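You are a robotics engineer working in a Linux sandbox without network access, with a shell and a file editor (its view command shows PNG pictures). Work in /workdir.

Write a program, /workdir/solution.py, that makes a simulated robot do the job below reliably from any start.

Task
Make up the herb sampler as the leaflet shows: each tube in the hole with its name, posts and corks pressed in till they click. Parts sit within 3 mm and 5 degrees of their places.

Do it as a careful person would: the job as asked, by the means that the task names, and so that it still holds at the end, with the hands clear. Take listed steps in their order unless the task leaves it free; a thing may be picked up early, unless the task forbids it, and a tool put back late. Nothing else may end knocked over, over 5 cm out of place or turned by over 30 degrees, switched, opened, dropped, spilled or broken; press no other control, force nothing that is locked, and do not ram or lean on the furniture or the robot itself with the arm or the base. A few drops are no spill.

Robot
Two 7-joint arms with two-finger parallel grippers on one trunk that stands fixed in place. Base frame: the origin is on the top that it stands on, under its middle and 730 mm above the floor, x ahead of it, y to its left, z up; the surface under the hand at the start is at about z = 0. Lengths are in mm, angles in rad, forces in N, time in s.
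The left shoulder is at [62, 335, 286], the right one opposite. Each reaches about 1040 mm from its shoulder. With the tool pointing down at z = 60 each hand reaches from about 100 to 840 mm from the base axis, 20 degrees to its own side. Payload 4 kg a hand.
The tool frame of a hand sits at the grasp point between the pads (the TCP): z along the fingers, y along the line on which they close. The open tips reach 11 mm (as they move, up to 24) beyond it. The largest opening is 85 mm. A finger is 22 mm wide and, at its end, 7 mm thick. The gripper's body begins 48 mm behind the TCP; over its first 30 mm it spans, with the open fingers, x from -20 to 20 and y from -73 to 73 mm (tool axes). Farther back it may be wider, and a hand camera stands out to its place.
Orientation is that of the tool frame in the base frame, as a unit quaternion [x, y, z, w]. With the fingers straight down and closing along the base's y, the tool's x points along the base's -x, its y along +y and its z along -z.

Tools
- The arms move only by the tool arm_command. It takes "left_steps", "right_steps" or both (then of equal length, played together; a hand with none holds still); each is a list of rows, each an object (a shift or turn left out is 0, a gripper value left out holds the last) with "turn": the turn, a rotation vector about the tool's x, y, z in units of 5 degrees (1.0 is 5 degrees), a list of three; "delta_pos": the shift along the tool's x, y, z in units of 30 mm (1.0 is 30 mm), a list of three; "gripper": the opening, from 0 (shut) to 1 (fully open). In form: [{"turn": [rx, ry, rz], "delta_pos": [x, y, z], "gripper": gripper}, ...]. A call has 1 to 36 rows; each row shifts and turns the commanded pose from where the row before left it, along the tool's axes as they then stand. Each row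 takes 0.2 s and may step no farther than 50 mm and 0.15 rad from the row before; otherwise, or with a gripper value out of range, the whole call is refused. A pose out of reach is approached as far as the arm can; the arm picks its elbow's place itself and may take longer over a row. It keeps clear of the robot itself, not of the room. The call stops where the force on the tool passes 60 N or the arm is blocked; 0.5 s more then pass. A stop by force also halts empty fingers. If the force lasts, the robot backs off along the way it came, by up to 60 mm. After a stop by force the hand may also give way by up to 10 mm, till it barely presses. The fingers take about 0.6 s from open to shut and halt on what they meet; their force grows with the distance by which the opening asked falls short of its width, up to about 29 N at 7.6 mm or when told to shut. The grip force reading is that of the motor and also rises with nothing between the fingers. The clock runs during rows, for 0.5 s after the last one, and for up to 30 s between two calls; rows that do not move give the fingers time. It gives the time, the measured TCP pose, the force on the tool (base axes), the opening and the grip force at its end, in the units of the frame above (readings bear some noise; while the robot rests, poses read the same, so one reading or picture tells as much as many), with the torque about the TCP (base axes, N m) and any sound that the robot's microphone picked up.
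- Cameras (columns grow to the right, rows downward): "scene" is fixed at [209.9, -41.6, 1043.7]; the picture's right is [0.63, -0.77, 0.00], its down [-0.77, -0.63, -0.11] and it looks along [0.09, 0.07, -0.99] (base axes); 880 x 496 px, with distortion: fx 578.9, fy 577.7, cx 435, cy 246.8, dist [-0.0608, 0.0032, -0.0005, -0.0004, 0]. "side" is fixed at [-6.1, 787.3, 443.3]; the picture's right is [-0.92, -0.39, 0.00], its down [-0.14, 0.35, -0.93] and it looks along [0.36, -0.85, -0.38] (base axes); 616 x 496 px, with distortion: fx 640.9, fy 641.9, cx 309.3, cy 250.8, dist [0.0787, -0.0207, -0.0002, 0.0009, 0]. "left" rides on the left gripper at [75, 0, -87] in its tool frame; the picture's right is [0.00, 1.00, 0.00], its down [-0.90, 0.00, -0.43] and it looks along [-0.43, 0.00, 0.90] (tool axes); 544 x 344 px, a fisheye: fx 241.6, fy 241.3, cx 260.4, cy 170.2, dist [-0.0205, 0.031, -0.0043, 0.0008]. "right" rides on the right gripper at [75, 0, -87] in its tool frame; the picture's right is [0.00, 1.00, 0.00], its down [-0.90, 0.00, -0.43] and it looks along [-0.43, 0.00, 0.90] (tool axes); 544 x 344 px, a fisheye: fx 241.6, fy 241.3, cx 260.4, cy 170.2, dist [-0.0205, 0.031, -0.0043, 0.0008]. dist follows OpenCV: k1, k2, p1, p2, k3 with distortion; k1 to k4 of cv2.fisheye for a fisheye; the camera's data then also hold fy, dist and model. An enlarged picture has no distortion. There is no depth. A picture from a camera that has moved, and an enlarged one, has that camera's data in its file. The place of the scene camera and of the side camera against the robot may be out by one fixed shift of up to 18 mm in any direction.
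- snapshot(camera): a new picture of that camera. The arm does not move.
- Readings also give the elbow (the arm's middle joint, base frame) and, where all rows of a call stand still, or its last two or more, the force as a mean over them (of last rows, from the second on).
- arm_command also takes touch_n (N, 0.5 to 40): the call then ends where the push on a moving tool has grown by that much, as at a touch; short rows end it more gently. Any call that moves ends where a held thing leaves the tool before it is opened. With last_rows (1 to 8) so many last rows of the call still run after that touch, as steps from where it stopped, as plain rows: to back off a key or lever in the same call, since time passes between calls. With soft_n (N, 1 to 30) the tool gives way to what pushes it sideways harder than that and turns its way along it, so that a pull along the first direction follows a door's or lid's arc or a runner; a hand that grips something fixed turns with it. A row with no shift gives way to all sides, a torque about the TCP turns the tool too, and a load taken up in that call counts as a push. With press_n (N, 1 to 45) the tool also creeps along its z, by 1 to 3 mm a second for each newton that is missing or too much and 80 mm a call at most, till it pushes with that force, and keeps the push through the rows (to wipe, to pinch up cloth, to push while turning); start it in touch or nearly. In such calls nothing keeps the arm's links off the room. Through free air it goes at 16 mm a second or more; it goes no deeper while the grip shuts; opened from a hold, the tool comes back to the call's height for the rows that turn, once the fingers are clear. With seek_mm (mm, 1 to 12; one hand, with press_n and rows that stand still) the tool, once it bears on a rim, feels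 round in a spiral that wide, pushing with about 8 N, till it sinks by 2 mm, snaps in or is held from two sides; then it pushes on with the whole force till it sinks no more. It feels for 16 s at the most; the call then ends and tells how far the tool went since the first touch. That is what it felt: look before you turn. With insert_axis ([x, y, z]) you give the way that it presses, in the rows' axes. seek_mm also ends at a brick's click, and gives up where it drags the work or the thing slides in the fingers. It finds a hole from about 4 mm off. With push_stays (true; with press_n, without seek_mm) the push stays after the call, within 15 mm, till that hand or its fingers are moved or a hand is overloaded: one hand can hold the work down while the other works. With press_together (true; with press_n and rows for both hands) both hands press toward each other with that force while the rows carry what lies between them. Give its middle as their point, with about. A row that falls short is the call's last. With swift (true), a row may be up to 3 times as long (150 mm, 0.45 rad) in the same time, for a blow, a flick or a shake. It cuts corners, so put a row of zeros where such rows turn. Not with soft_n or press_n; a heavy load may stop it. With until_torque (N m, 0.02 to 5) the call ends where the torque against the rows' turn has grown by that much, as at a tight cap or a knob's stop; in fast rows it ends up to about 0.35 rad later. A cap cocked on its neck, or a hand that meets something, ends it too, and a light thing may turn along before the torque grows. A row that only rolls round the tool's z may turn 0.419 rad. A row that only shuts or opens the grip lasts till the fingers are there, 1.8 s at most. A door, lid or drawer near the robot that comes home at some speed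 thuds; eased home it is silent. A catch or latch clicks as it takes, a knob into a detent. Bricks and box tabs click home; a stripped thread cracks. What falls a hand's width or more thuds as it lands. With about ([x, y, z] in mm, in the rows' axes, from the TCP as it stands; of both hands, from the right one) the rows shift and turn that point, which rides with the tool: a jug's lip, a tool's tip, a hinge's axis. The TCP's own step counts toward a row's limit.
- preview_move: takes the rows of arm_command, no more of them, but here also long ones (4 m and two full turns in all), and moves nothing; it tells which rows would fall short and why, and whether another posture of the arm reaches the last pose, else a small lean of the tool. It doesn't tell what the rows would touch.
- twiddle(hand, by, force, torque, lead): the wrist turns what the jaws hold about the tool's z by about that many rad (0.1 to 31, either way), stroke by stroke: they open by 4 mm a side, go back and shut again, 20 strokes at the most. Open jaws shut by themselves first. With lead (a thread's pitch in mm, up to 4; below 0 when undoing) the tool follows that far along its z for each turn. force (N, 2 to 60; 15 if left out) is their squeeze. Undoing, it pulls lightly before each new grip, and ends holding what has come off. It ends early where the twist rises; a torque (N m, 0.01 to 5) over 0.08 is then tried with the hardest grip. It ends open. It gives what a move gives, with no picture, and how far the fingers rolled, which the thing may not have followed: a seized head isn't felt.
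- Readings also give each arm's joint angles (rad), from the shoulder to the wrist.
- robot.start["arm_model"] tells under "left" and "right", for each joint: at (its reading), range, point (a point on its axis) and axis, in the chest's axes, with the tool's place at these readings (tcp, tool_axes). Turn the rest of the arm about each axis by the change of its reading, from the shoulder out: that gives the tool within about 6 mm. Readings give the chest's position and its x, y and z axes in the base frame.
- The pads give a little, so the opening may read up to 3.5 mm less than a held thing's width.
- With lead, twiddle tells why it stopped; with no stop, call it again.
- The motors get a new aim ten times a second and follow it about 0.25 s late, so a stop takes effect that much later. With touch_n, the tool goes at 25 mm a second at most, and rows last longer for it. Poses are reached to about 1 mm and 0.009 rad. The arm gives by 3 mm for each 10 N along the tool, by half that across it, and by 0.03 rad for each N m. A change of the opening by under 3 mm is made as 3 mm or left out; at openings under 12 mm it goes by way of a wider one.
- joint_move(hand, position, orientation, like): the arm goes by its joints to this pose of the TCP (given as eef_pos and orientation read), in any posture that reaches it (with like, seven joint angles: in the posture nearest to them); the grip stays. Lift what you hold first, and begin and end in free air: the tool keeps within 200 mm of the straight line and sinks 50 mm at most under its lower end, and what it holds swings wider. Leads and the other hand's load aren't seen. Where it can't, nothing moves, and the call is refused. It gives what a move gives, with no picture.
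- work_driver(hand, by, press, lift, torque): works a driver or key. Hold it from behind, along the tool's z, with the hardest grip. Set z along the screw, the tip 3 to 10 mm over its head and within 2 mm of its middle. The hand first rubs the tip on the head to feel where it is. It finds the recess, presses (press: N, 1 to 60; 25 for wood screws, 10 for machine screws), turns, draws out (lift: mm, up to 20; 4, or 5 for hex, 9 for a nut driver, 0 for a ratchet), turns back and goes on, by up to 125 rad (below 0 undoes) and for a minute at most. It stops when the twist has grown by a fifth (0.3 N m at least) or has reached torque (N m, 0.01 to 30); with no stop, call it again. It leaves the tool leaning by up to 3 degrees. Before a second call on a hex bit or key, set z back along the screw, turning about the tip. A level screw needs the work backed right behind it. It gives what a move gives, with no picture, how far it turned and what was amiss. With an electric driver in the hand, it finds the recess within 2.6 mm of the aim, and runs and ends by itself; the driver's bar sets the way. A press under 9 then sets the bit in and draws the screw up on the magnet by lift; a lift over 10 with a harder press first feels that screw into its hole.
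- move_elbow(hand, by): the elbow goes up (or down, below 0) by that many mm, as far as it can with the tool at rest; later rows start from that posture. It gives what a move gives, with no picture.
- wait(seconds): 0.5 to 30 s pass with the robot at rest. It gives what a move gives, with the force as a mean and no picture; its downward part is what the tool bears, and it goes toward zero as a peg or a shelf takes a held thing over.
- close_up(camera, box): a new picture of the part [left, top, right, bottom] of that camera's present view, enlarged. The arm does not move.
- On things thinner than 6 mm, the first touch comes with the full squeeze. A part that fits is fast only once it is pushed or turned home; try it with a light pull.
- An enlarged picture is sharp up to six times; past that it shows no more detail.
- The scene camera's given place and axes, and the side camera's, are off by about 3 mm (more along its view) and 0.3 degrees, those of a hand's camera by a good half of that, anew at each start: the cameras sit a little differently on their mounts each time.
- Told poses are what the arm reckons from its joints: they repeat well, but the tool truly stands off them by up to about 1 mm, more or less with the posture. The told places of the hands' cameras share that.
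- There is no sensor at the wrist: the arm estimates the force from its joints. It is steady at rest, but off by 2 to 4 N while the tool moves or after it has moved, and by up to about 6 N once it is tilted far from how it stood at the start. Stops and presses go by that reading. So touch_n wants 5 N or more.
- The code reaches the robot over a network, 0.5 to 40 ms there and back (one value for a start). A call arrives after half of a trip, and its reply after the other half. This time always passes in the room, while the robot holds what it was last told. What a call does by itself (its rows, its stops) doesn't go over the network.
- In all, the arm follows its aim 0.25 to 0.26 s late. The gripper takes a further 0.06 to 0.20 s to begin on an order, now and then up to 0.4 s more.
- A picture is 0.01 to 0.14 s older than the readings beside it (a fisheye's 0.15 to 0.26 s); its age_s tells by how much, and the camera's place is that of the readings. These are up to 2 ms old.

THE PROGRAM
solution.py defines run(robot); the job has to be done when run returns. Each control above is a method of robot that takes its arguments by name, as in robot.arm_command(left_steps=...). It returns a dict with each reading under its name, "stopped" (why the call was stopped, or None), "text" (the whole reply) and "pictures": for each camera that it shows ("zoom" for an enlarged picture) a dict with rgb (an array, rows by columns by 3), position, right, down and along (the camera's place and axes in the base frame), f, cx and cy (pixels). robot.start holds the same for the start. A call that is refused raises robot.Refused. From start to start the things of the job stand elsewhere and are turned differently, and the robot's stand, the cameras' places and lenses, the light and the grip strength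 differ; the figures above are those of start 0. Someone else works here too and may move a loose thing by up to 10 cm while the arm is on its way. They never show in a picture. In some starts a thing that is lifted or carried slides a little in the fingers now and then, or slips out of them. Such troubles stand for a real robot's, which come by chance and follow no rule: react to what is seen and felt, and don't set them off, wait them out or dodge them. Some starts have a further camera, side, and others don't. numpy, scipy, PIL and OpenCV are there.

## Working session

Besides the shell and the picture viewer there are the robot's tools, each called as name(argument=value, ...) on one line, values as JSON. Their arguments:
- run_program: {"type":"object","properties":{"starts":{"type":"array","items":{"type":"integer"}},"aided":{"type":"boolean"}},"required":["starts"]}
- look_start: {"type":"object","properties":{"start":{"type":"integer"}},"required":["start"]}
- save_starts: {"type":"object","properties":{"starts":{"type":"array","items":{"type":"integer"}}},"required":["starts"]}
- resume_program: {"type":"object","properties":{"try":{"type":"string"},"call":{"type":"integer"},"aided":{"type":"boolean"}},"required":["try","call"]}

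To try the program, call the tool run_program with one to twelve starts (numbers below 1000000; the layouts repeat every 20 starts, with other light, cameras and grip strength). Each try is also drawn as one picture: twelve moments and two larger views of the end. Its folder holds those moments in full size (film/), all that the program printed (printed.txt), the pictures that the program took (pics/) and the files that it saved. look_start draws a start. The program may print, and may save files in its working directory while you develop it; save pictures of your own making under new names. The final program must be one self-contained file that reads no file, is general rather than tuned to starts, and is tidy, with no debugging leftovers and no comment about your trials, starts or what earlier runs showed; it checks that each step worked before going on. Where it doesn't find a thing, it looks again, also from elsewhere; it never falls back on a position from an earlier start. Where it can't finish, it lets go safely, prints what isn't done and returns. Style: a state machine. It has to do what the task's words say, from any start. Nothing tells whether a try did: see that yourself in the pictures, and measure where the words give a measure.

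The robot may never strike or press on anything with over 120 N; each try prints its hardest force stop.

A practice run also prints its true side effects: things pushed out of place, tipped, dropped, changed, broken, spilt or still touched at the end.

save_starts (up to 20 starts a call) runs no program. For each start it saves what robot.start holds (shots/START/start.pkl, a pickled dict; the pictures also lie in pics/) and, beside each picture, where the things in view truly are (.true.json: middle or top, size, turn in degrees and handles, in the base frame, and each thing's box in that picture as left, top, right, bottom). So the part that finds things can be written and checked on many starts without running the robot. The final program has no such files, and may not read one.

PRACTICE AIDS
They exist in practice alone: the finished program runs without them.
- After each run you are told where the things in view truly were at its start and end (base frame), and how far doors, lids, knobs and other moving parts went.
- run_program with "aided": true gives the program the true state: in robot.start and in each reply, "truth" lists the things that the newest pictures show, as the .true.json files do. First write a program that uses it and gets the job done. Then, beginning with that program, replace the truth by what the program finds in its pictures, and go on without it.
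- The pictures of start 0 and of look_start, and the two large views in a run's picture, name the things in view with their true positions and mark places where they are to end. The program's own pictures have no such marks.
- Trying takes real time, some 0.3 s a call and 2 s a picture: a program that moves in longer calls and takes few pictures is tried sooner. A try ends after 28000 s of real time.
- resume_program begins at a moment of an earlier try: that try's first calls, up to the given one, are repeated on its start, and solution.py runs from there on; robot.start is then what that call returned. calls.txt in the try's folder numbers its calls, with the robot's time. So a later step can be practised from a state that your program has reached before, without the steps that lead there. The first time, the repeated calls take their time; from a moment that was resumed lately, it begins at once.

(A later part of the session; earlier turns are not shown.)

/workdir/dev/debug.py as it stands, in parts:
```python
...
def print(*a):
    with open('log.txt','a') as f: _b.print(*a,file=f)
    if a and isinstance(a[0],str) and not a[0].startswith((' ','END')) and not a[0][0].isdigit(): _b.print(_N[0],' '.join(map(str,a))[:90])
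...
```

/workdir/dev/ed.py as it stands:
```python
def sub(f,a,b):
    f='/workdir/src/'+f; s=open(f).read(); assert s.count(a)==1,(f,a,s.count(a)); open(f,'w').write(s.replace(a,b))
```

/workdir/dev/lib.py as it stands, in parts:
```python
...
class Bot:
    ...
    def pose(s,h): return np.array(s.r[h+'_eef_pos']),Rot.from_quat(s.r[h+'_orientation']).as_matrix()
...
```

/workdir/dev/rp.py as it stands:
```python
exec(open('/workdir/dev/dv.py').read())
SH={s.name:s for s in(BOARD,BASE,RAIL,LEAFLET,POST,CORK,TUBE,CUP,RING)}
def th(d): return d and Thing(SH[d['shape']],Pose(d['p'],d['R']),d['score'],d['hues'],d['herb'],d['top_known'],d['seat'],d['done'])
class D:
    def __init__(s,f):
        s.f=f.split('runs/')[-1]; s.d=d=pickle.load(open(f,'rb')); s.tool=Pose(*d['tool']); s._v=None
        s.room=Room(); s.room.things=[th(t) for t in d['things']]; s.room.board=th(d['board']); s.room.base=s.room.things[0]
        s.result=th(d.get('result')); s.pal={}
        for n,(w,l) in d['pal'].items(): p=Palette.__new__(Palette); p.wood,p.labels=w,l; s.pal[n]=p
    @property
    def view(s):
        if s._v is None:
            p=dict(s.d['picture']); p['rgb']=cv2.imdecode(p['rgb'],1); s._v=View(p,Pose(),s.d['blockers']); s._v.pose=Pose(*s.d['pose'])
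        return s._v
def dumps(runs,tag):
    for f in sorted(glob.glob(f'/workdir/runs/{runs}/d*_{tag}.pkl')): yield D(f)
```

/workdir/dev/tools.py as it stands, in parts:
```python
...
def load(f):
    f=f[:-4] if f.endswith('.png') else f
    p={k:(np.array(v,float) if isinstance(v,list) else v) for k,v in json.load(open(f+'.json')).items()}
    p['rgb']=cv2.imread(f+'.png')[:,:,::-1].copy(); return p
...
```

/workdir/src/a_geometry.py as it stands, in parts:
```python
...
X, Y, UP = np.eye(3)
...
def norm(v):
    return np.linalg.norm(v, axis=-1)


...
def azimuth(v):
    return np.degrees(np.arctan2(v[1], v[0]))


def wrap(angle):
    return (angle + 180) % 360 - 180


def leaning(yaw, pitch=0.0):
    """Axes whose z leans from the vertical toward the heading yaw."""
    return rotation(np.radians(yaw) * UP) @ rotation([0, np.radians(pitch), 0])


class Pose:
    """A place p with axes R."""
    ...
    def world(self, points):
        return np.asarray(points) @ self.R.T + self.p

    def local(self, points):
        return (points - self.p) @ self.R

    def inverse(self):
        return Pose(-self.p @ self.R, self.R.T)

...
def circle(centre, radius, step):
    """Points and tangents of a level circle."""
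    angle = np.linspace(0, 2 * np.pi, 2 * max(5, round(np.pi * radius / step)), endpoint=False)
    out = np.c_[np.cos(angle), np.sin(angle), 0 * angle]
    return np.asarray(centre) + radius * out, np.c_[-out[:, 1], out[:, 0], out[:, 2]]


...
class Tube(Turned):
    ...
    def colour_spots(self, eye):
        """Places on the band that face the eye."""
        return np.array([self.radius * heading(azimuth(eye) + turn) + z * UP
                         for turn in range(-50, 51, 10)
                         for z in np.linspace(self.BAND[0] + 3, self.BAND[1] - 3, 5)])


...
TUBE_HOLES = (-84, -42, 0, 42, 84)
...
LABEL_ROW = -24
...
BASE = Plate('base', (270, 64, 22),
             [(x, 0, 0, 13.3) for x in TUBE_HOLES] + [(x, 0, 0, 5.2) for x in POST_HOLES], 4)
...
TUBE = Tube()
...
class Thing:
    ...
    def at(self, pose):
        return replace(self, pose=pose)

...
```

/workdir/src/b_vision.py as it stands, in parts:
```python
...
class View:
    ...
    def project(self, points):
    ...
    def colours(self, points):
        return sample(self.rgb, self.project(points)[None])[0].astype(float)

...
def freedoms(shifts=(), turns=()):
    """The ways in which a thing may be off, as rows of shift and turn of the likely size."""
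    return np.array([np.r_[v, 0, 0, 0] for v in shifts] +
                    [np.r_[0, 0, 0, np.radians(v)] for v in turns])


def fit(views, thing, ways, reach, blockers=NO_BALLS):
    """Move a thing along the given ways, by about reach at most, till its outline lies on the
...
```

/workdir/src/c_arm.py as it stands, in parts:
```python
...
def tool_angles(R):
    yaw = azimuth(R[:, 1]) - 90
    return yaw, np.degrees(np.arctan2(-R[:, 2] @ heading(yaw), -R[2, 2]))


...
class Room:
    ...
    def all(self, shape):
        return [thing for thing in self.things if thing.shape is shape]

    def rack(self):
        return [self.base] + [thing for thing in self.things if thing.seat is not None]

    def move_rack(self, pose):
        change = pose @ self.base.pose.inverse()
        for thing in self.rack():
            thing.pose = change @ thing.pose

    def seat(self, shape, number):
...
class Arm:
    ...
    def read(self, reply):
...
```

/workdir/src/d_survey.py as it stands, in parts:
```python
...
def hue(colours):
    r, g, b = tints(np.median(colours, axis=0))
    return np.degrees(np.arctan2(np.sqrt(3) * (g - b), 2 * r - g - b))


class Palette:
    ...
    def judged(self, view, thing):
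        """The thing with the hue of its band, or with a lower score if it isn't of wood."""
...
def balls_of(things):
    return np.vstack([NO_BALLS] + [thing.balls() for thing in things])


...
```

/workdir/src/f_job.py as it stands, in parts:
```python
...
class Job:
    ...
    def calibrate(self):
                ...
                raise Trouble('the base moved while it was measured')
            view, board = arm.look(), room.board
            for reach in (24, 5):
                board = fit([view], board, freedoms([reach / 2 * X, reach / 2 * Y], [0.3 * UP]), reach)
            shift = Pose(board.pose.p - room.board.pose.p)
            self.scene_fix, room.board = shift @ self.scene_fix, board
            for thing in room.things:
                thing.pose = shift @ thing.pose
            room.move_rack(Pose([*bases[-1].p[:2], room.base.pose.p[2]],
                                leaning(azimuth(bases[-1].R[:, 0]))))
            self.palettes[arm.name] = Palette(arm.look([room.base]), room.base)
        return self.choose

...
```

View /workdir/pics/a.png

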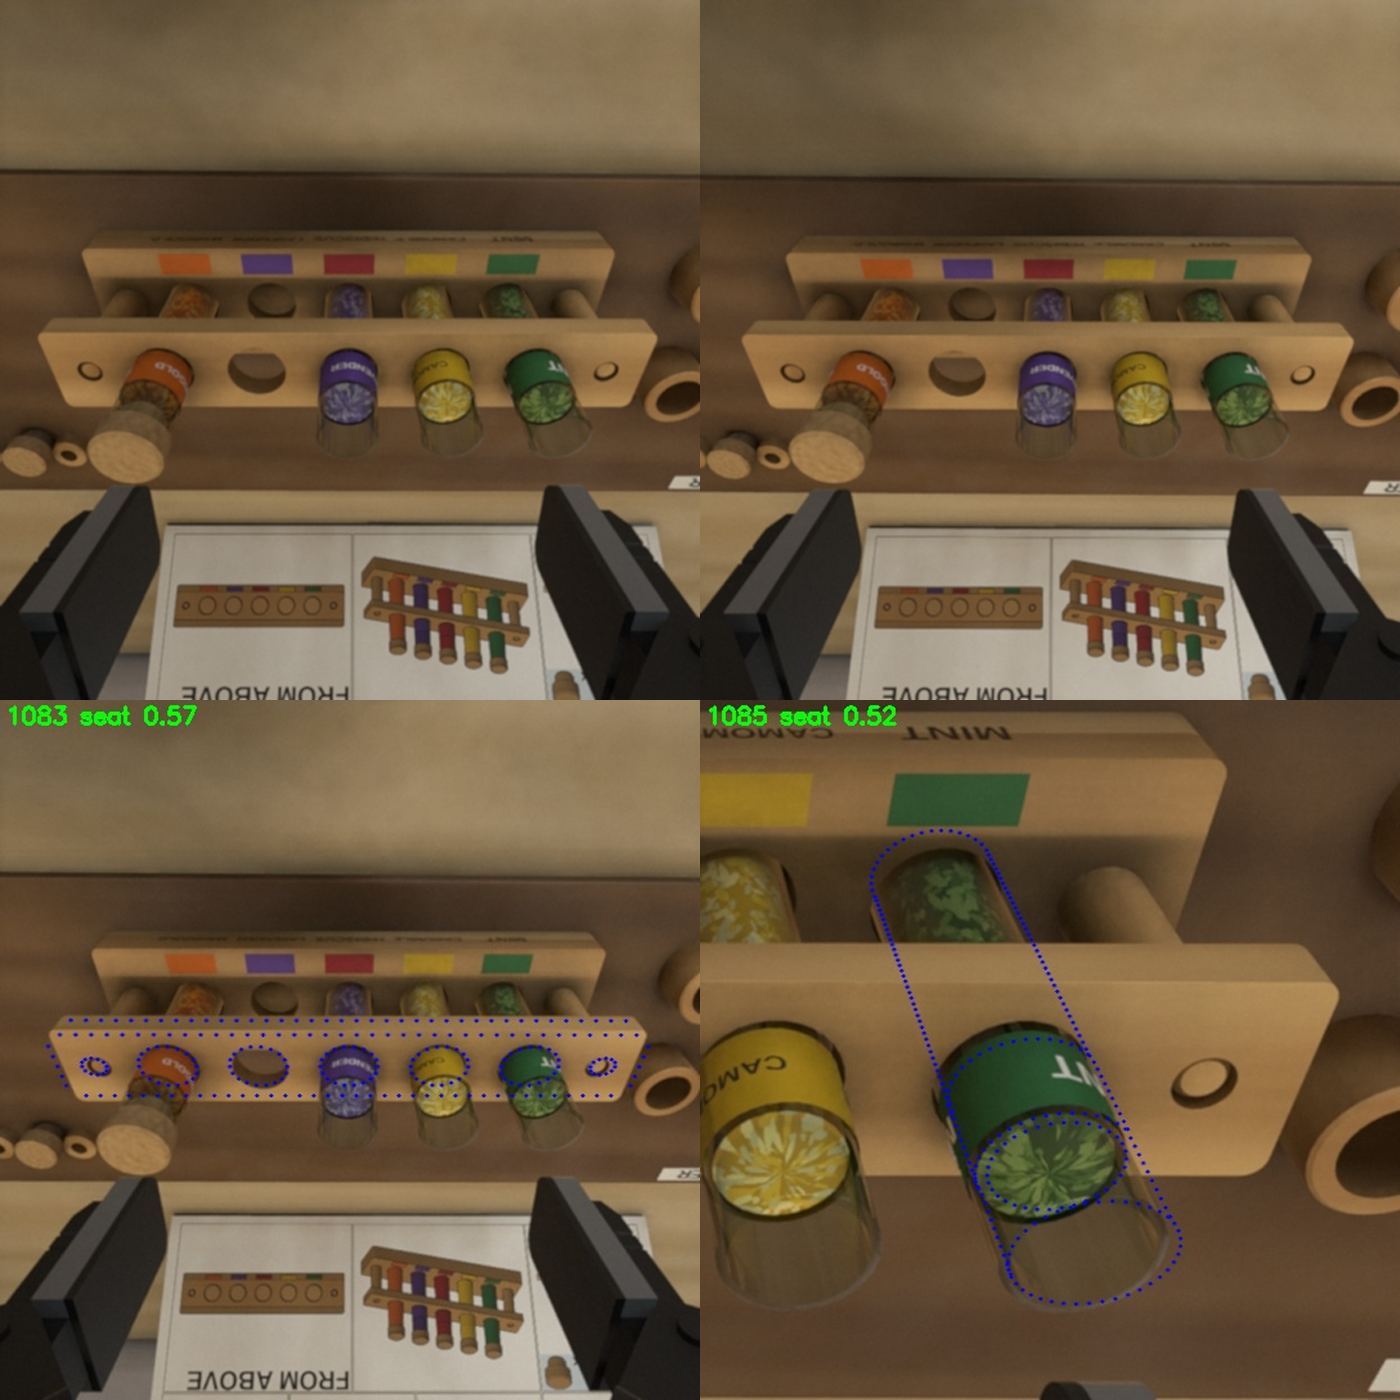

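```bash
cd /workdir; cat > /tmp/t1.py <<'E'
exec(open('/workdir/dev/rp.py').read())
import sys
for run in sys.argv[1:]:
  for d in dumps(run,'seat'):
    if d.d['shape']!='rail' or not d.result: continue
    room=d.room; v=d.view
    rail=d.result; out=[]
    for plate in (room.base,rail):
        hid=balls_of([p for p in room.rack()[1:] if p.shape is not plate.shape])
        a=fit([v],plate,freedoms([2.5*X,2.5*Y,0.4*UP],[UP]),5,hid)
        b=fit([v],plate,freedoms([4*X,4*Y,3*UP],[UP]),10,hid)
        out.append('%s %.2f %s | %.2f %s'%(plate.shape.name,a.score,(a.pose.p-plate.pose.p).round(1),b.score,(b.pose.p-plate.pose.p).round(1)))
    print(d.f[:24],d.d['arm'][0],len(room.rack()),room.base.pose.p[:2].round(1),'%.0f'%tool_angles(d.tool.R)[0],*out,sep='  ')
E
python3 /tmp/t1.py '035_*' '033_*' '034_*' | cut -c1-220; grep -h "base" runs/035_start59/printed.txt | head -3
```

```text
035_start43/d023_seat.pk  l  4  [269.9  90. ]  -180  base 0.72 [-0.1  0.  -0.1] | 0.71 [-0.1  0.  -0.1]  rail 0.86 [ 0.1  0.  -0. ] | 0.86 [ 0.1  0.  -0. ]
035_start43/d041_seat.pk  l  9  [269.9  89.8]  -181  base 0.57 [-0.2  0.1  0. ] | 0.56 [0.8 0.2 0. ]  rail 0.82 [ 0.2 -0.1  0.1] | 0.82 [ 0.2 -0.1  0.2]
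035_start43/d078_seat.pk  l  14  [270.3  89.9]  -181  base 0.56 [-0.4  0.1  0. ] | 0.55 [ 1.1  0.2 -0. ]  rail 0.81 [ 0.4 -0.1  0.1] | 0.81 [ 0.5 -0.1  0.2]
035_start54/d019_seat.pk  l  4  [270.7  40. ]  -180  base 0.71 [ 0. -0. -0.] | 0.72 [ 0. -0. -0.]  rail 0.85 [0.2 0.1 0. ] | 0.85 [0.2 0.1 0. ]
035_start54/d027_seat.pk  l  5  [270.8  40.4]  -180  base 0.74 [ 0.  -0.3 -0.1] | 0.73 [-0.  -0.3 -0.3]  rail 0.85 [ 0.2  0.3 -0. ] | 0.85 [ 0.2  0.3 -0. ]
035_start54/d059_seat.pk  l  8  [272.1  39.2]  -179  base 0.64 [-0.2 -0.3 -0.1] | 0.65 [-0.3 -0.3 -0.2]  rail 0.83 [0.1 0.3 0. ] | 0.83 [0.1 0.3 0.1]
035_start54/d084_seat.pk  r  10  [270.9  38.2]  0  base 0.67 [ 0.  -0.1  0. ] | 0.67 [ 0.  -0.2  0. ]  rail 0.85 [0.  0.1 0.2] | 0.85 [-0.   0.1  0.3]
035_start54/d090_seat.pk  r  10  [270.9  38.3]  0  base 0.67 [-0.1 -0.1  0.1] | 0.68 [-0.1 -0.1  0.3]  rail 0.85 [-0.   0.1  0.3] | 0.85 [-0.1  0.1  0.5]
035_start54/d107_seat.pk  r  10  [270.6  38.1]  1  base 0.65 [-0.1  0.1  0.5] | 0.67 [-1.1 -0.1  2.7]  rail 0.82 [-0.7  0.1  1.6] | 0.84 [-1.2  0.1  2.3]
035_start54/d120_seat.pk  r  10  [269.8  37.9]  1  base 0.45 [-1.9  0.1  0.1] | 0.46 [-2.5 -0.   1.5]  rail 0.49 [-0.5 -0.4  0.6] | 0.74 [-7.3 -0.  10.1]
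035_start59/d040_seat.pk  l  4  [269.3  38.4]  -179  base 0.72 [-0.1  0.3 -0. ] | 0.71 [-0.1  0.3 -0. ]  rail 0.86 [ 0.1 -0.2 -0. ] | 0.86 [ 0.1 -0.2 -0. ]
035_start59/d043_seat.pk  l  4  [269.4  38.2]  -180  base 0.76 [-0.1  0.3 -0.1] | 0.77 [-0.2  0.3 -0.1]  rail 0.87 [ 0.1 -0.2 -0. ] | 0.87 [ 0.1 -0.2  0. ]
035_start59/d054_seat.pk  l  5  [269.4  38.7]  -180  base 0.74 [-0.3  0.1 -0.1] | 0.74 [-0.3  0.1 -0.2]  rail 0.87 [ 0.1 -0.  -0.1] | 0.87 [ 0.1 -0.  -0.1]
035_start59/d070_seat.pk  l  5  [269.3  38.6]  -180  base 0.70 [-0.1  0.2 -0.1] | 0.70 [-0.2  0.2 -0.3]  rail 0.85 [ 0.1  0.  -0.1] | 0.85 [ 0.   0.  -0.2]
035_start59/d099_seat.pk  l  8  [269.8  37.9]  -180  base 0.60 [-0.3 -0.2  0.1] | 0.59 [-0.1 -0.1  0.4]  rail 0.83 [0.2 0.1 0.2] | 0.83 [0.2 0.1 0.3]
035_start59/d111_seat.pk  r  9  [270.3  38.7]  0  base 0.62 [-0.5 -0.1 -0.2] | 0.62 [-0.3 -0.1 -0.5]  rail 0.82 [ 0.   0.  -0.2] | 0.82 [ 0.1  0.  -0.3]
035_start59/d132_seat.pk  r  9  [270.   38.8]  0  base 0.47 [-4.  -2.7 -0.1] | 0.53 [-2.  -0.2 -5.3]  rail 0.45 [-2.  -0.5 -0.3] | 0.55 [ 0.3 -0.2 -3.6]
033_start136/d013_seat.p  r  4  [219.8  39.8]  -180  base 0.73 [ 0.2  0.4 -0.1] | 0.73 [ 0.1  0.4 -0.2]  rail 0.89 [-0.2 -0.1  0. ] | 0.89 [-0.2 -0.1  0. ]
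033_start136/d029_seat.p  l  9  [220.2  39.7]  -180  base 0.55 [0.1 0.1 0. ] | 0.55 [0.1 0.1 0. ]  rail 0.78 [ 0.1  0.1 -0. ] | 0.78 [ 0.1  0.1 -0. ]
033_start136/d038_seat.p  r  9  [220.7  41.7]  -180  base 0.56 [-0.1 -0.1 -0.1] | 0.53 [ 0.5 -0.1 -0.1]  rail 0.80 [-0.   0.1 -0. ] | 0.80 [-0.   0.1 -0. ]
033_start136/d071_seat.p  r  14  [221.1  42. ]  -180  base 0.55 [ 0.7 -0.2 -0.1] | 0.55 [ 0.8 -0.2 -0.2]  rail 0.81 [0.2 0.2 0. ] | 0.81 [0.2 0.2 0.1]
033_start201/d016_seat.p  l  4  [269.5 -10.4]  -180  base 0.78 [ 0.1 -0.3  0.1] | 0.78 [ 0.1 -0.3  0.2]  rail 0.85 [-0.1  0.1  0.3] | 0.85 [-0.1  0.1  0.4]
033_start201/d033_seat.p  l  9  [267.6 -10.8]  -180  base 0.62 [-0.3 -0.1 -0. ] | 0.63 [-0.4 -0.1 -0. ]  rail 0.80 [0.2 0.2 0.1] | 0.80 [0.3 0.2 0.2]
033_start201/d062_seat.p  r  14  [268.6  -9.2]  -180  base 0.63 [-0.4 -0.1 -0.1] | 0.64 [-0.5 -0.1 -0.3]  rail 0.78 [ 0.1  0.3 -0. ] | 0.78 [ 0.1  0.3 -0. ]
033_start208/d032_seat.p  r  4  [220.7  90.2]  -180  base 0.73 [-0.1 -0.3 -0.1] | 0.73 [-0.1 -0.3 -0.2]  rail 0.88 [-0.   0.3 -0.1] | 0.88 [-0.1  0.3 -0.1]
033_start208/d049_seat.p  l  9  [222.3  90.3]  -180  base 0.57 [-0.  -0.1 -0. ] | 0.56 [ 1.1 -0.1 -0.2]  rail 0.81 [ 0.  -0.  -0.3] | 0.81 [-0.1 -0.  -0.4]
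033_start208/d080_seat.p  l  14  [222.4  90.8]  -179  base 0.57 [-0.1  0.2  0. ] | 0.56 [-0.1  0.2 -0.1]  rail 0.80 [ 0.2  0.  -0.1] | 0.80 [ 0.1  0.  -0.2]
033_start213/d020_seat.p  l  4  [268.8  91.2]  -179  base 0.72 [-0.3  0.   0. ] | 0.71 [-0.2  0.   0.1]  rail 0.87 [0.3 0.2 0.1] | 0.87 [0.3 0.2 0.2]
033_start213/d036_seat.p  l  9  [268.7  91.9]  -180  base 0.61 [-0.1 -0.2 -0.1] | 0.60 [-0.1 -0.1 -0.2]  rail 0.83 [0.2 0.2 0.2] | 0.83 [0.3 0.2 0.3]
033_start213/d072_seat.p  l  14  [268.8  91.3]  -180  base 0.60 [-0.2  0.2  0.1] | 0.59 [-0.2  0.1  0.2]  rail 0.78 [ 0.2 -0.   0.3] | 0.79 [ 0.3 -0.   0.5]
034_start43/d028_seat.pk  l  4  [269.6  89.6]  -180  base 0.72 [ 0.   0.3 -0. ] | 0.72 [ 0.   0.3 -0.1]  rail 0.86 [-0.1 -0.2 -0. ] | 0.86 [-0.1 -0.2 -0. ]
034_start43/d046_seat.pk  l  9  [269.8  90. ]  -180  base 0.59 [ 0.   0.  -0.2] | 0.59 [-0.   0.1 -0.3]  rail 0.81 [ 0.1  0.1 -0.1] | 0.81 [ 0.1  0.1 -0.1]
034_start43/d080_seat.pk  l  14  [270.1  89.5]  -180  base 0.60 [-0.1  0.2 -0.1] | 0.60 [-0.1  0.2 -0.2]  rail 0.79 [ 0.2 -0.1 -0. ] | 0.78 [ 0.2 -0.1 -0. ]
034_start54/d021_seat.pk  l  4  [271.5  39.2]  -180  base 0.75 [-0.1  0.2 -0. ] | 0.74 [-0.1  0.2 -0. ]  rail 0.88 [-0.1 -0.1  0.1] | 0.88 [-0.1 -0.1  0.1]
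034_start54/d039_seat.pk  l  9  [271.5  40.1]  -180  base 0.59 [ 0.  -0.4 -0.1] | 0.59 [-0.  -0.4 -0.1]  rail 0.82 [ 0.1  0.1 -0.1] | 0.82 [ 0.1  0.1 -0.1]
034_start54/d069_seat.pk  l  14  [271.8  39.8]  -180  base 0.60 [-0.5  0.2 -0.2] | 0.60 [-0.5  0.2 -0.3]  rail 0.79 [ 0.4 -0.1 -0.1] | 0.79 [ 0.3 -0.1 -0.1]
```

```bash
cd /workdir; python3 - <<'E'
import pickle,numpy as np,glob
for f in ['035_start54/d084_seat','035_start54/d090_seat','035_start54/d107_seat','035_start54/d120_seat','035_start59/d111_seat','035_start59/d132_seat','033_start136/d071_seat']:
    d=pickle.load(open(f'runs/{f}.pkl','rb')); print(f,np.linalg.svd(d['things'][0]['R'])[1]-1)
E
```

```text
035_start54/d084_seat [ 0.         -0.00012991 -0.00013038]
035_start54/d090_seat [ 0.         -0.00116856 -0.00117279]
035_start54/d107_seat [ 0.         -0.01046805 -0.01050577]
035_start54/d120_seat [ 0.         -0.09036239 -0.09067445]
035_start59/d111_seat [ 0.00219159  0.         -0.01717914]
035_start59/d132_seat [ 0.01989806  0.         -0.14440294]
033_start136/d071_seat [ 0.00000000e+00 -3.69782084e-07 -6.99564389e-07]
```

```bash
cd /workdir; python3 - <<'E'
exec(open('dev/ed.py').read())
sub('c_arm.py','''        change = pose @ self.base.pose.inverse()
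        for thing in self.rack():
            thing.pose = change @ thing.pose
''','''        level = Pose([*pose.p[:2], self.base.pose.p[2]], leaning(azimuth(pose.R[:, 0])))
        for thing in self.rack()[1:]:
            thing.pose = level @ self.base.pose.inverse() @ thing.pose
        self.base.pose = level
''')
sub('f_job.py','''            room.move_rack(Pose([*bases[-1].p[:2], room.base.pose.p[2]],
                                leaning(azimuth(bases[-1].R[:, 0]))))
''','''            room.move_rack(bases[-1])
''')
E
cat > /tmp/t2.py <<'E'
exec(open('/workdir/dev/rp.py').read())
for tag in ('load','seat','seen'):
  rows=[]
  for d in dumps('03[0-5]_*',tag):
    t=d.result
    if not t or t.shape is not TUBE: continue
    if tag=='load': t=t.at(d.tool@t.pose)
    herb=t.herb if tag!='seen' else None
    h=d.pal[d.d['arm']].judged(d.view,t).hues
    s=np.sort(h); rows.append((s[0],s[1],herb is not None and np.argmin(h)!=herb,d.f,h,herb,t.score))
  print(tag,len(rows),'wrong',sum(r[2] for r in rows),'min pct',np.percentile([r[0] for r in rows],[50,90,99]),'ratio',np.percentile([r[0]/r[1] for r in rows],[50,90,99]))
  for r in sorted(rows,key=lambda r:-r[0]/r[1]-r[2])[:7]: print('  ',r[3],r[4].round(),r[5],'%.2f'%r[6])
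E
python3 /tmp/t2.py
```

```text
load 94 wrong 4 min pct [ 4.94 14.38 27.99] ratio [0.14 0.32 0.57]
   032_start117/d041_load.pkl [ 85.  12.  41. 135.   7.] 3 0.70
   032_start117/d038_load.pkl [ 85.  13.  40. 134.   6.] 1 0.73
   035_start59/d095_load.pkl [175. 118.  70.  15. 100.] 2 0.48
   035_start59/d097_load.pkl [174. 118.  71.  14. 101.] 2 0.51
   035_start43/d039_load.pkl [ 30.  36.  86. 169.  53.] 0 0.61
   032_start116/d095_load.pkl [177. 114.  62.  28.  95.] 3 0.51
   032_start116/d083_load.pkl [ 20.  49. 101. 169.  68.] 0 0.50
seat 184 wrong 3 min pct [ 4.05 19.43 23.85] ratio [0.16 0.35 0.51]
   035_start59/d102_seat.pkl [171. 122.  74.  11. 104.] 2 0.73
   035_start59/d135_seat.pkl [156. 138.  89.   3. 121.] 2 0.59
   035_start59/d114_seat.pkl [157. 137.  88.   3. 120.] 2 0.73
   035_start54/d125_seat.pkl [ 79.  12.  40. 127.   7.] 4 0.48
   031_start114/d080_seat.pkl [ 86.  12.  41. 127.   7.] 4 0.72
   033_start136/d039_seat.pkl [ 24.  47.  99. 173.  65.] 0 0.69
   031_start111/d043_seat.pkl [ 18.  40.  87. 170.  57.] 0 0.74
seen 94 wrong 0 min pct [ 3.73 14.01 21.16] ratio [0.13 0.32 0.47]
   032_start116/d097_seen.pkl [ 78.  10.  43. 132.   9.] None 0.70
   035_start59/d094_seen.pkl [139.  71.  24.  62.  54.] None 0.47
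   035_start59/d068_seen.pkl [ 80.  12.  35. 121.   5.] None 0.32
   032_start116/d093_seen.pkl [112.  43.   9.  99.  24.] None 0.65
   032_start118/d036_seen.pkl [ 88.  15.  40. 130.   6.] None 0.70
   032_start119/d033_seen.pkl [ 21.  57. 113. 147.  78.] None 0.67
   033_start201/d024_seen.pkl [100.  17.  45. 140.   6.] None 0.67
```

```bash
cd /workdir; cat > /tmp/t3.py <<'E'
exec(open('/workdir/dev/rp.py').read())
ims=[]
for f in '032_start117/d041_load 032_start117/d038_load 032_start116/d095_load 035_start43/d039_load 031_start114/d080_seat 032_start116/d097_seen 032_start118/d036_seen 032_start116/d093_seen'.split():
    d=D('/workdir/runs/'+f+'.pkl'); t=d.result
    if 'load' in f: t=t.at(d.tool@t.pose)
    v=d.view; im=np.ascontiguousarray(v.rgb[:,:,::-1]).copy()
    for u in v.project(t.pose.world(TUBE.colour_spots(t.pose.local(v.pose.p)))): cv2.circle(im,(int(u[0]),int(u[1])),2,(255,255,0),-1)
    cv2.putText(im,f[4:]+' '+str(d.pal[d.d['arm']].labels.round()),(4,20),0,.6,(0,255,0),2); ims.append(cv2.resize(im,(400,400)))
cv2.imwrite('/workdir/pics/a.png',np.vstack([np.hstack(ims[:4]),np.hstack(ims[4:])]))
E
python3 /tmp/t3.py
```

```text
(no output)
```

View /workdir/pics/a.png

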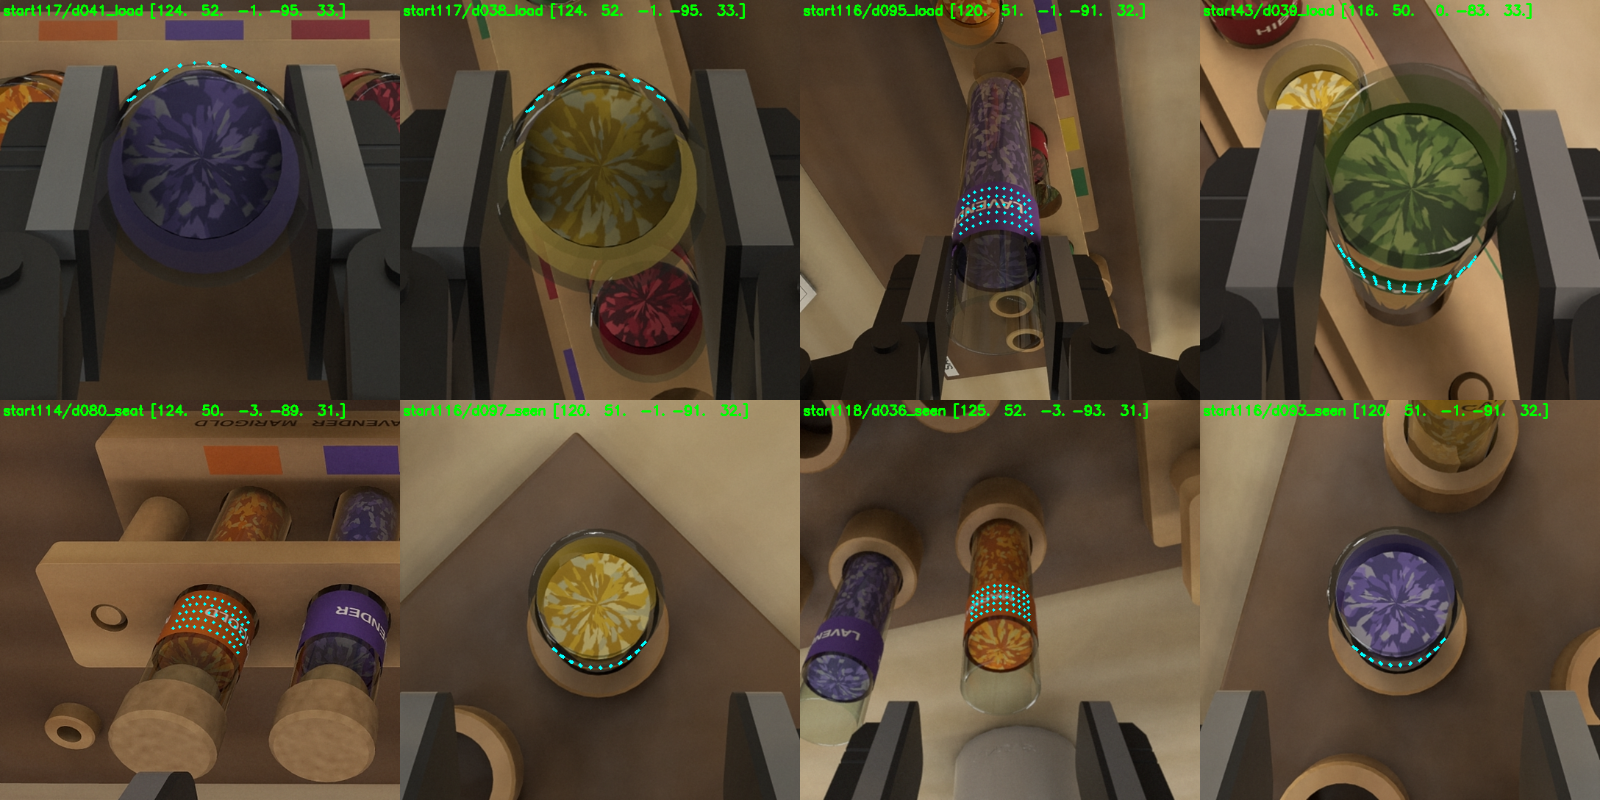

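```bash
cd /workdir; cat > /tmp/t4.py <<'E'
exec(open('/workdir/dev/rp.py').read())
def hsv(c):
    r,g,b=np.median(c,axis=0); return np.degrees(np.arctan2(np.sqrt(3)*(g-b),2*r-g-b))
out=[]
for run in sorted(glob.glob('/workdir/runs/03[0-5]_*')):
  run=os.path.basename(run); lab={}
  for d in dumps(run,'stock'):
    v=d.view; cam=d.d['args'][0]
    if cam!='scene': continue
    lab['scene']=[hsv(v.colours(d.room.base.pose.world([(x+i,LABEL_ROW+j,BASE.top) for i in(-8,-4,0,4,8) for j in(-2,0,2)]))) for x in TUBE_HOLES]
    items=[(d,t,'scene') for t in d.room.all(TUBE)]; break
  for d in dumps(run,'seat'):
    if d.d['shape']=='rail' and d.d['arm'] not in lab:
      lab[d.d['arm']]=[hsv(d.view.colours(d.room.base.pose.world([(x+i,LABEL_ROW+j,BASE.top) for i in(-8,-4,0,4,8) for j in(-2,0,2)]))) for x in TUBE_HOLES]
  for tag in ('load','seat','seen'):
    for d in dumps(run,tag):
      t=d.result
      if not t or t.shape is not TUBE: continue
      items.append((d,t.at(d.tool@t.pose) if tag=='load' else t,tag))
  for d,t,tag in items:
    v=d.view; eye=t.pose.local(v.pose.p); e=eye-[0,0,27]; ang=np.degrees(np.arctan2(norm(e[:2]),e[2]))
    band=v.colours(t.pose.world(TUBE.colour_spots(eye)))
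    top=v.colours(t.pose.world(np.vstack([circle(TUBE.HERBS*UP,r,1.5)[0] for r in(3,5.5,8)])))
    out.append(dict(f=d.f,tag=tag,ang=ang,band=hsv(band),top=hsv(top),lab=lab.get('scene' if tag=='scene' else d.d['arm']),herb=t.herb,old=hue(band),score=t.score))
pickle.dump(out,open('/tmp/hues.pkl','wb'))
E
python3 /tmp/t4.py; python3 - <<'E'
import pickle,numpy as np
np.set_printoptions(precision=0,suppress=True,linewidth=200)
o=pickle.load(open('/tmp/hues.pkl','rb')); wrap=lambda a:(a+180)%360-180
L=np.array([r['lab'] for r in o if r['lab'] is not None]); print(np.percentile(L,[2,50,98],axis=0))
o=[r for r in o if r['lab'] is not None and 'start59' not in r['f']]
for r in o:
    if r['tag'] in('scene','seen'): r['herb']=np.argmin(abs(wrap((r['top'] if r['ang']<25 else r['band'])-np.array(r['lab']))))
for tag in('scene','seen','load','seat'):
  for lo,hi in((0,12),(12,25),(25,180)):
    for k in('band','top'):
      s=''
      for h in range(5):
        e=[wrap(r[k]-r['lab'][h]) for r in o if r['tag']==tag and r['herb']==h and lo<=r['ang']<hi]
        s+=' %2d:[%4.0f %4.0f %4.0f]'%(len(e),*np.percentile(e,[0,50,100])) if e else ' '*20
      if s.strip(): print('%-5s %3d %-4s'%(tag,lo,k),s)
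E
```

```text
Traceback (most recent call last):
  File "/tmp/t4.py", line 20, in <module>
    for d,t,tag in items:
                   ^^^^^
NameError: name 'items' is not defined. Did you mean: 'iter'?
Traceback (most recent call last):
  File "<stdin>", line 3, in <module>
FileNotFoundError: [Errno 2] No such file or directory: '/tmp/hues.pkl'
```

```bash
cd /workdir; sed -i 's/run=os.path.basename(run); lab={}/run=os.path.basename(run); lab={}; items=[]/' /tmp/t4.py; python3 /tmp/t4.py; cat > /tmp/t5.py <<'E'
import pickle,numpy as np
np.set_printoptions(precision=0,suppress=True,linewidth=200)
o=pickle.load(open('/tmp/hues.pkl','rb')); wrap=lambda a:(a+180)%360-180
L=np.array([r['lab'] for r in o if r['lab'] is not None]); print(np.percentile(L,[2,50,98],axis=0))
o=[r for r in o if r['lab'] is not None and 'start59' not in r['f']]
for r in o:
    if r['tag'] in('scene','seen'): r['herb']=np.argmin(abs(wrap((r['top'] if r['ang']<25 else r['band'])-np.array(r['lab']))))
for tag in('scene','seen','load','seat'):
  for lo,hi in((0,12),(12,25),(25,180)):
    for k in('band','top'):
      s=''
      for h in range(5):
        e=[wrap(r[k]-r['lab'][h]) for r in o if r['tag']==tag and r['herb']==h and lo<=r['ang']<hi]
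        s+=' %2d:[%4.0f %4.0f %4.0f]'%(len(e),*np.percentile(e,[0,50,100])) if e else ' '*20
      if s.strip(): print('%-5s %3d %-4s'%(tag,lo,k),s)
E
python3 /tmp/t5.py
```

```text
[[  32.   32.   -3. -101.   20.]
 [  35.   35.   33.   34.   33.]
 [ 128.   50.   39.   41.   40.]]
scene  12 band   1:[  -5   -5   -5] 17:[  -8   64   75]  7:[  -2    1    3] 11:[   1    9   21] 14:[  -1    1    3]
scene  12 top    1:[ -38  -38  -38] 17:[  -5   31   38]  7:[  -2   -0    1] 11:[  -9   -5    6] 14:[   3    7    8]
scene  25 band   4:[ -12   -6   -3]  8:[  -5   -3   -2]  8:[  -1    0    2]  4:[  10   16   22]  1:[   2    2    2]
scene  25 top    4:[ -42  -40  -39]  8:[   1    2    4]  8:[  -1   -0    3]  4:[   4    9   16]  1:[   6    6    6]
seen    0 band   1:[  11   11   11]  1:[   1    1    1]  1:[  -7   -7   -7]  2:[ -29   21   72]  3:[ -36  -24  -13]
seen    0 top    1:[  13   13   13]  1:[  10   10   10]  1:[  -0   -0   -0]  2:[-139  -43   53]  3:[-138  -44   -5]
seen   12 band                       1:[  80   80   80]  1:[-127 -127 -127]                                        
seen   12 top                        1:[  26   26   26]  1:[-133 -133 -133]                                        
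seen   25 band  13:[-133   10   90] 14:[-122  -13   75] 17:[-141  -33  -10] 19:[-108    9   91] 14:[-128  -21   92]
seen   25 top   13:[-148   17   53] 14:[-138   -2   45] 17:[-157  -32    2] 19:[-128   15   56] 14:[-158  -15   60]
load    0 band   1:[  57   57   57]  1:[  -0   -0   -0]                      1:[   3    3    3]  1:[  -9   -9   -9]
load    0 top    1:[  41   41   41]  1:[  11   11   11]                      1:[-143 -143 -143]  1:[ -10  -10  -10]
load   12 band   1:[  78   78   78]                      1:[ -39  -39  -39]                      1:[ -13  -13  -13]
load   12 top    1:[  48   48   48]                      1:[ -34  -34  -34]                      1:[  -4   -4   -4]
load   25 band  16:[  69   82   89] 15:[   5    8   10] 15:[ -42  -32  -31] 19:[-140 -126  -96] 16:[ -16  -12   -9]
load   25 top   16:[  16   36   57] 15:[   8   12   16] 15:[ -31  -23  -15] 19:[-159 -116  -43] 16:[  -6   -2    2]
seat   25 band  35:[   0   74   89] 35:[   0    6   12] 30:[ -40  -32    1] 35:[-136 -107    3] 35:[ -17  -12    7]
seat   25 top   35:[ -57   42   64] 35:[  -1   13   20] 30:[ -41  -30   12] 35:[-160  -51  136] 35:[ -10   -2   13]
```

```bash
cd /workdir; cat > /tmp/t5.py <<'E'
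import pickle,numpy as np
np.set_printoptions(precision=0,suppress=True,linewidth=200)
o=pickle.load(open('/tmp/hues.pkl','rb')); wrap=lambda a:(a+180)%360-180
L=np.array([r['lab'] for r in o if r['tag']=='scene']); print(np.percentile(L,[0,50,100],axis=0))
o=[r for r in o if 'start59' not in r['f']]
N=np.array([120,45,0,-100,20]); T=np.array([85,50,0,-105,28])
for r in o:
    if r['tag'] in('scene','seen'): r['herb']=np.argmin(abs(wrap(r['top']-T if r['ang']<14 else r['band']-N)))
for tag in('scene','seen','load','seat'):
  for lo,hi in((0,12),(12,25),(25,180)):
    for k in('band','top'):
      s=''
      for h in range(5):
        e=[r[k] for r in o if r['tag']==tag and r['herb']==h and lo<=r['ang']<hi]
        s+=' %2d:[%4.0f %4.0f %4.0f]'%(len(e),*np.percentile(e,[0,50,100])) if e else ' '*20
      if s.strip(): print('%-5s %3d %-4s'%(tag,lo,k),s)
E
python3 /tmp/t5.py
```

```text
[[ 114.   43.   -3. -102.   20.]
 [ 122.   46.   -1.  -95.   22.]
 [ 128.   52.    2.  -82.   23.]]
scene  12 band  11:[ 109  115  122]  7:[  43   44   46]  7:[  -3    0    1] 11:[ -98  -86  -76] 14:[  21   22   24]
scene  12 top   11:[  75   82   89]  7:[  45   46   49]  7:[  -4   -3    1] 11:[-109 -101  -80] 14:[  26   28   31]
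scene  25 band   4:[ 109  110  111]  8:[  40   42   47]  8:[  -2    0    1]  4:[ -73  -72  -70]  1:[  25   25   25]
scene  25 top    4:[  74   76   81]  8:[  45   47   54]  8:[  -3    0    2]  4:[ -88  -79  -67]  1:[  29   29   29]
seen    0 band   1:[ 113  113  113]  2:[  36   41   47]  1:[   2    2    2]  2:[   5    6    8]  2:[  25   25   25]
seen    0 top    1:[  95   95   95]  2:[  46   47   49]  1:[  -6   -6   -6]  2:[-106 -105 -105]  2:[  32   33   33]
seen   12 band   1:[ 114  114  114]                                          1:[ -93  -93  -93]                    
seen   12 top    1:[  60   60   60]                                          1:[ -99  -99  -99]                    
seen   25 band  16:[ 103  116  132] 14:[  40   43   49] 14:[  -4   -0    2] 14:[-102  -81  -64] 19:[  21   22   27]
seen   25 top   16:[  77   84  101] 14:[  47   50   57] 14:[  -7    1    6] 14:[-120 -106  -80] 19:[  26   33   37]
load    0 band   1:[  90   90   90]  1:[  35   35   35]                      1:[  37   37   37]  1:[  26   26   26]
load    0 top    1:[  74   74   74]  1:[  46   46   46]                      1:[-109 -109 -109]  1:[  25   25   25]
load   12 band   1:[ 119  119  119]                      1:[   1    1    1]                      1:[  25   25   25]
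load   12 top    1:[  89   89   89]                      1:[   6    6    6]                      1:[  34   34   34]
load   25 band  16:[ 104  116  129] 15:[  40   43   46] 15:[  -3    1    2] 19:[-101  -90  -63] 16:[  21   22   24]
load   25 top   16:[  51   70   97] 15:[  43   46   55] 15:[   7   10   19] 19:[-120  -81   -7] 16:[  29   31   38]
seat   25 band  35:[  96  112  126] 35:[  39   42   46] 30:[  -1    1    3] 35:[ -97  -79  -56] 35:[  20   22   28]
seat   25 top   35:[  51   78  104] 35:[  38   49   55] 30:[  -2    5   23] 35:[-119  -14   56] 35:[  28   31   39]
```

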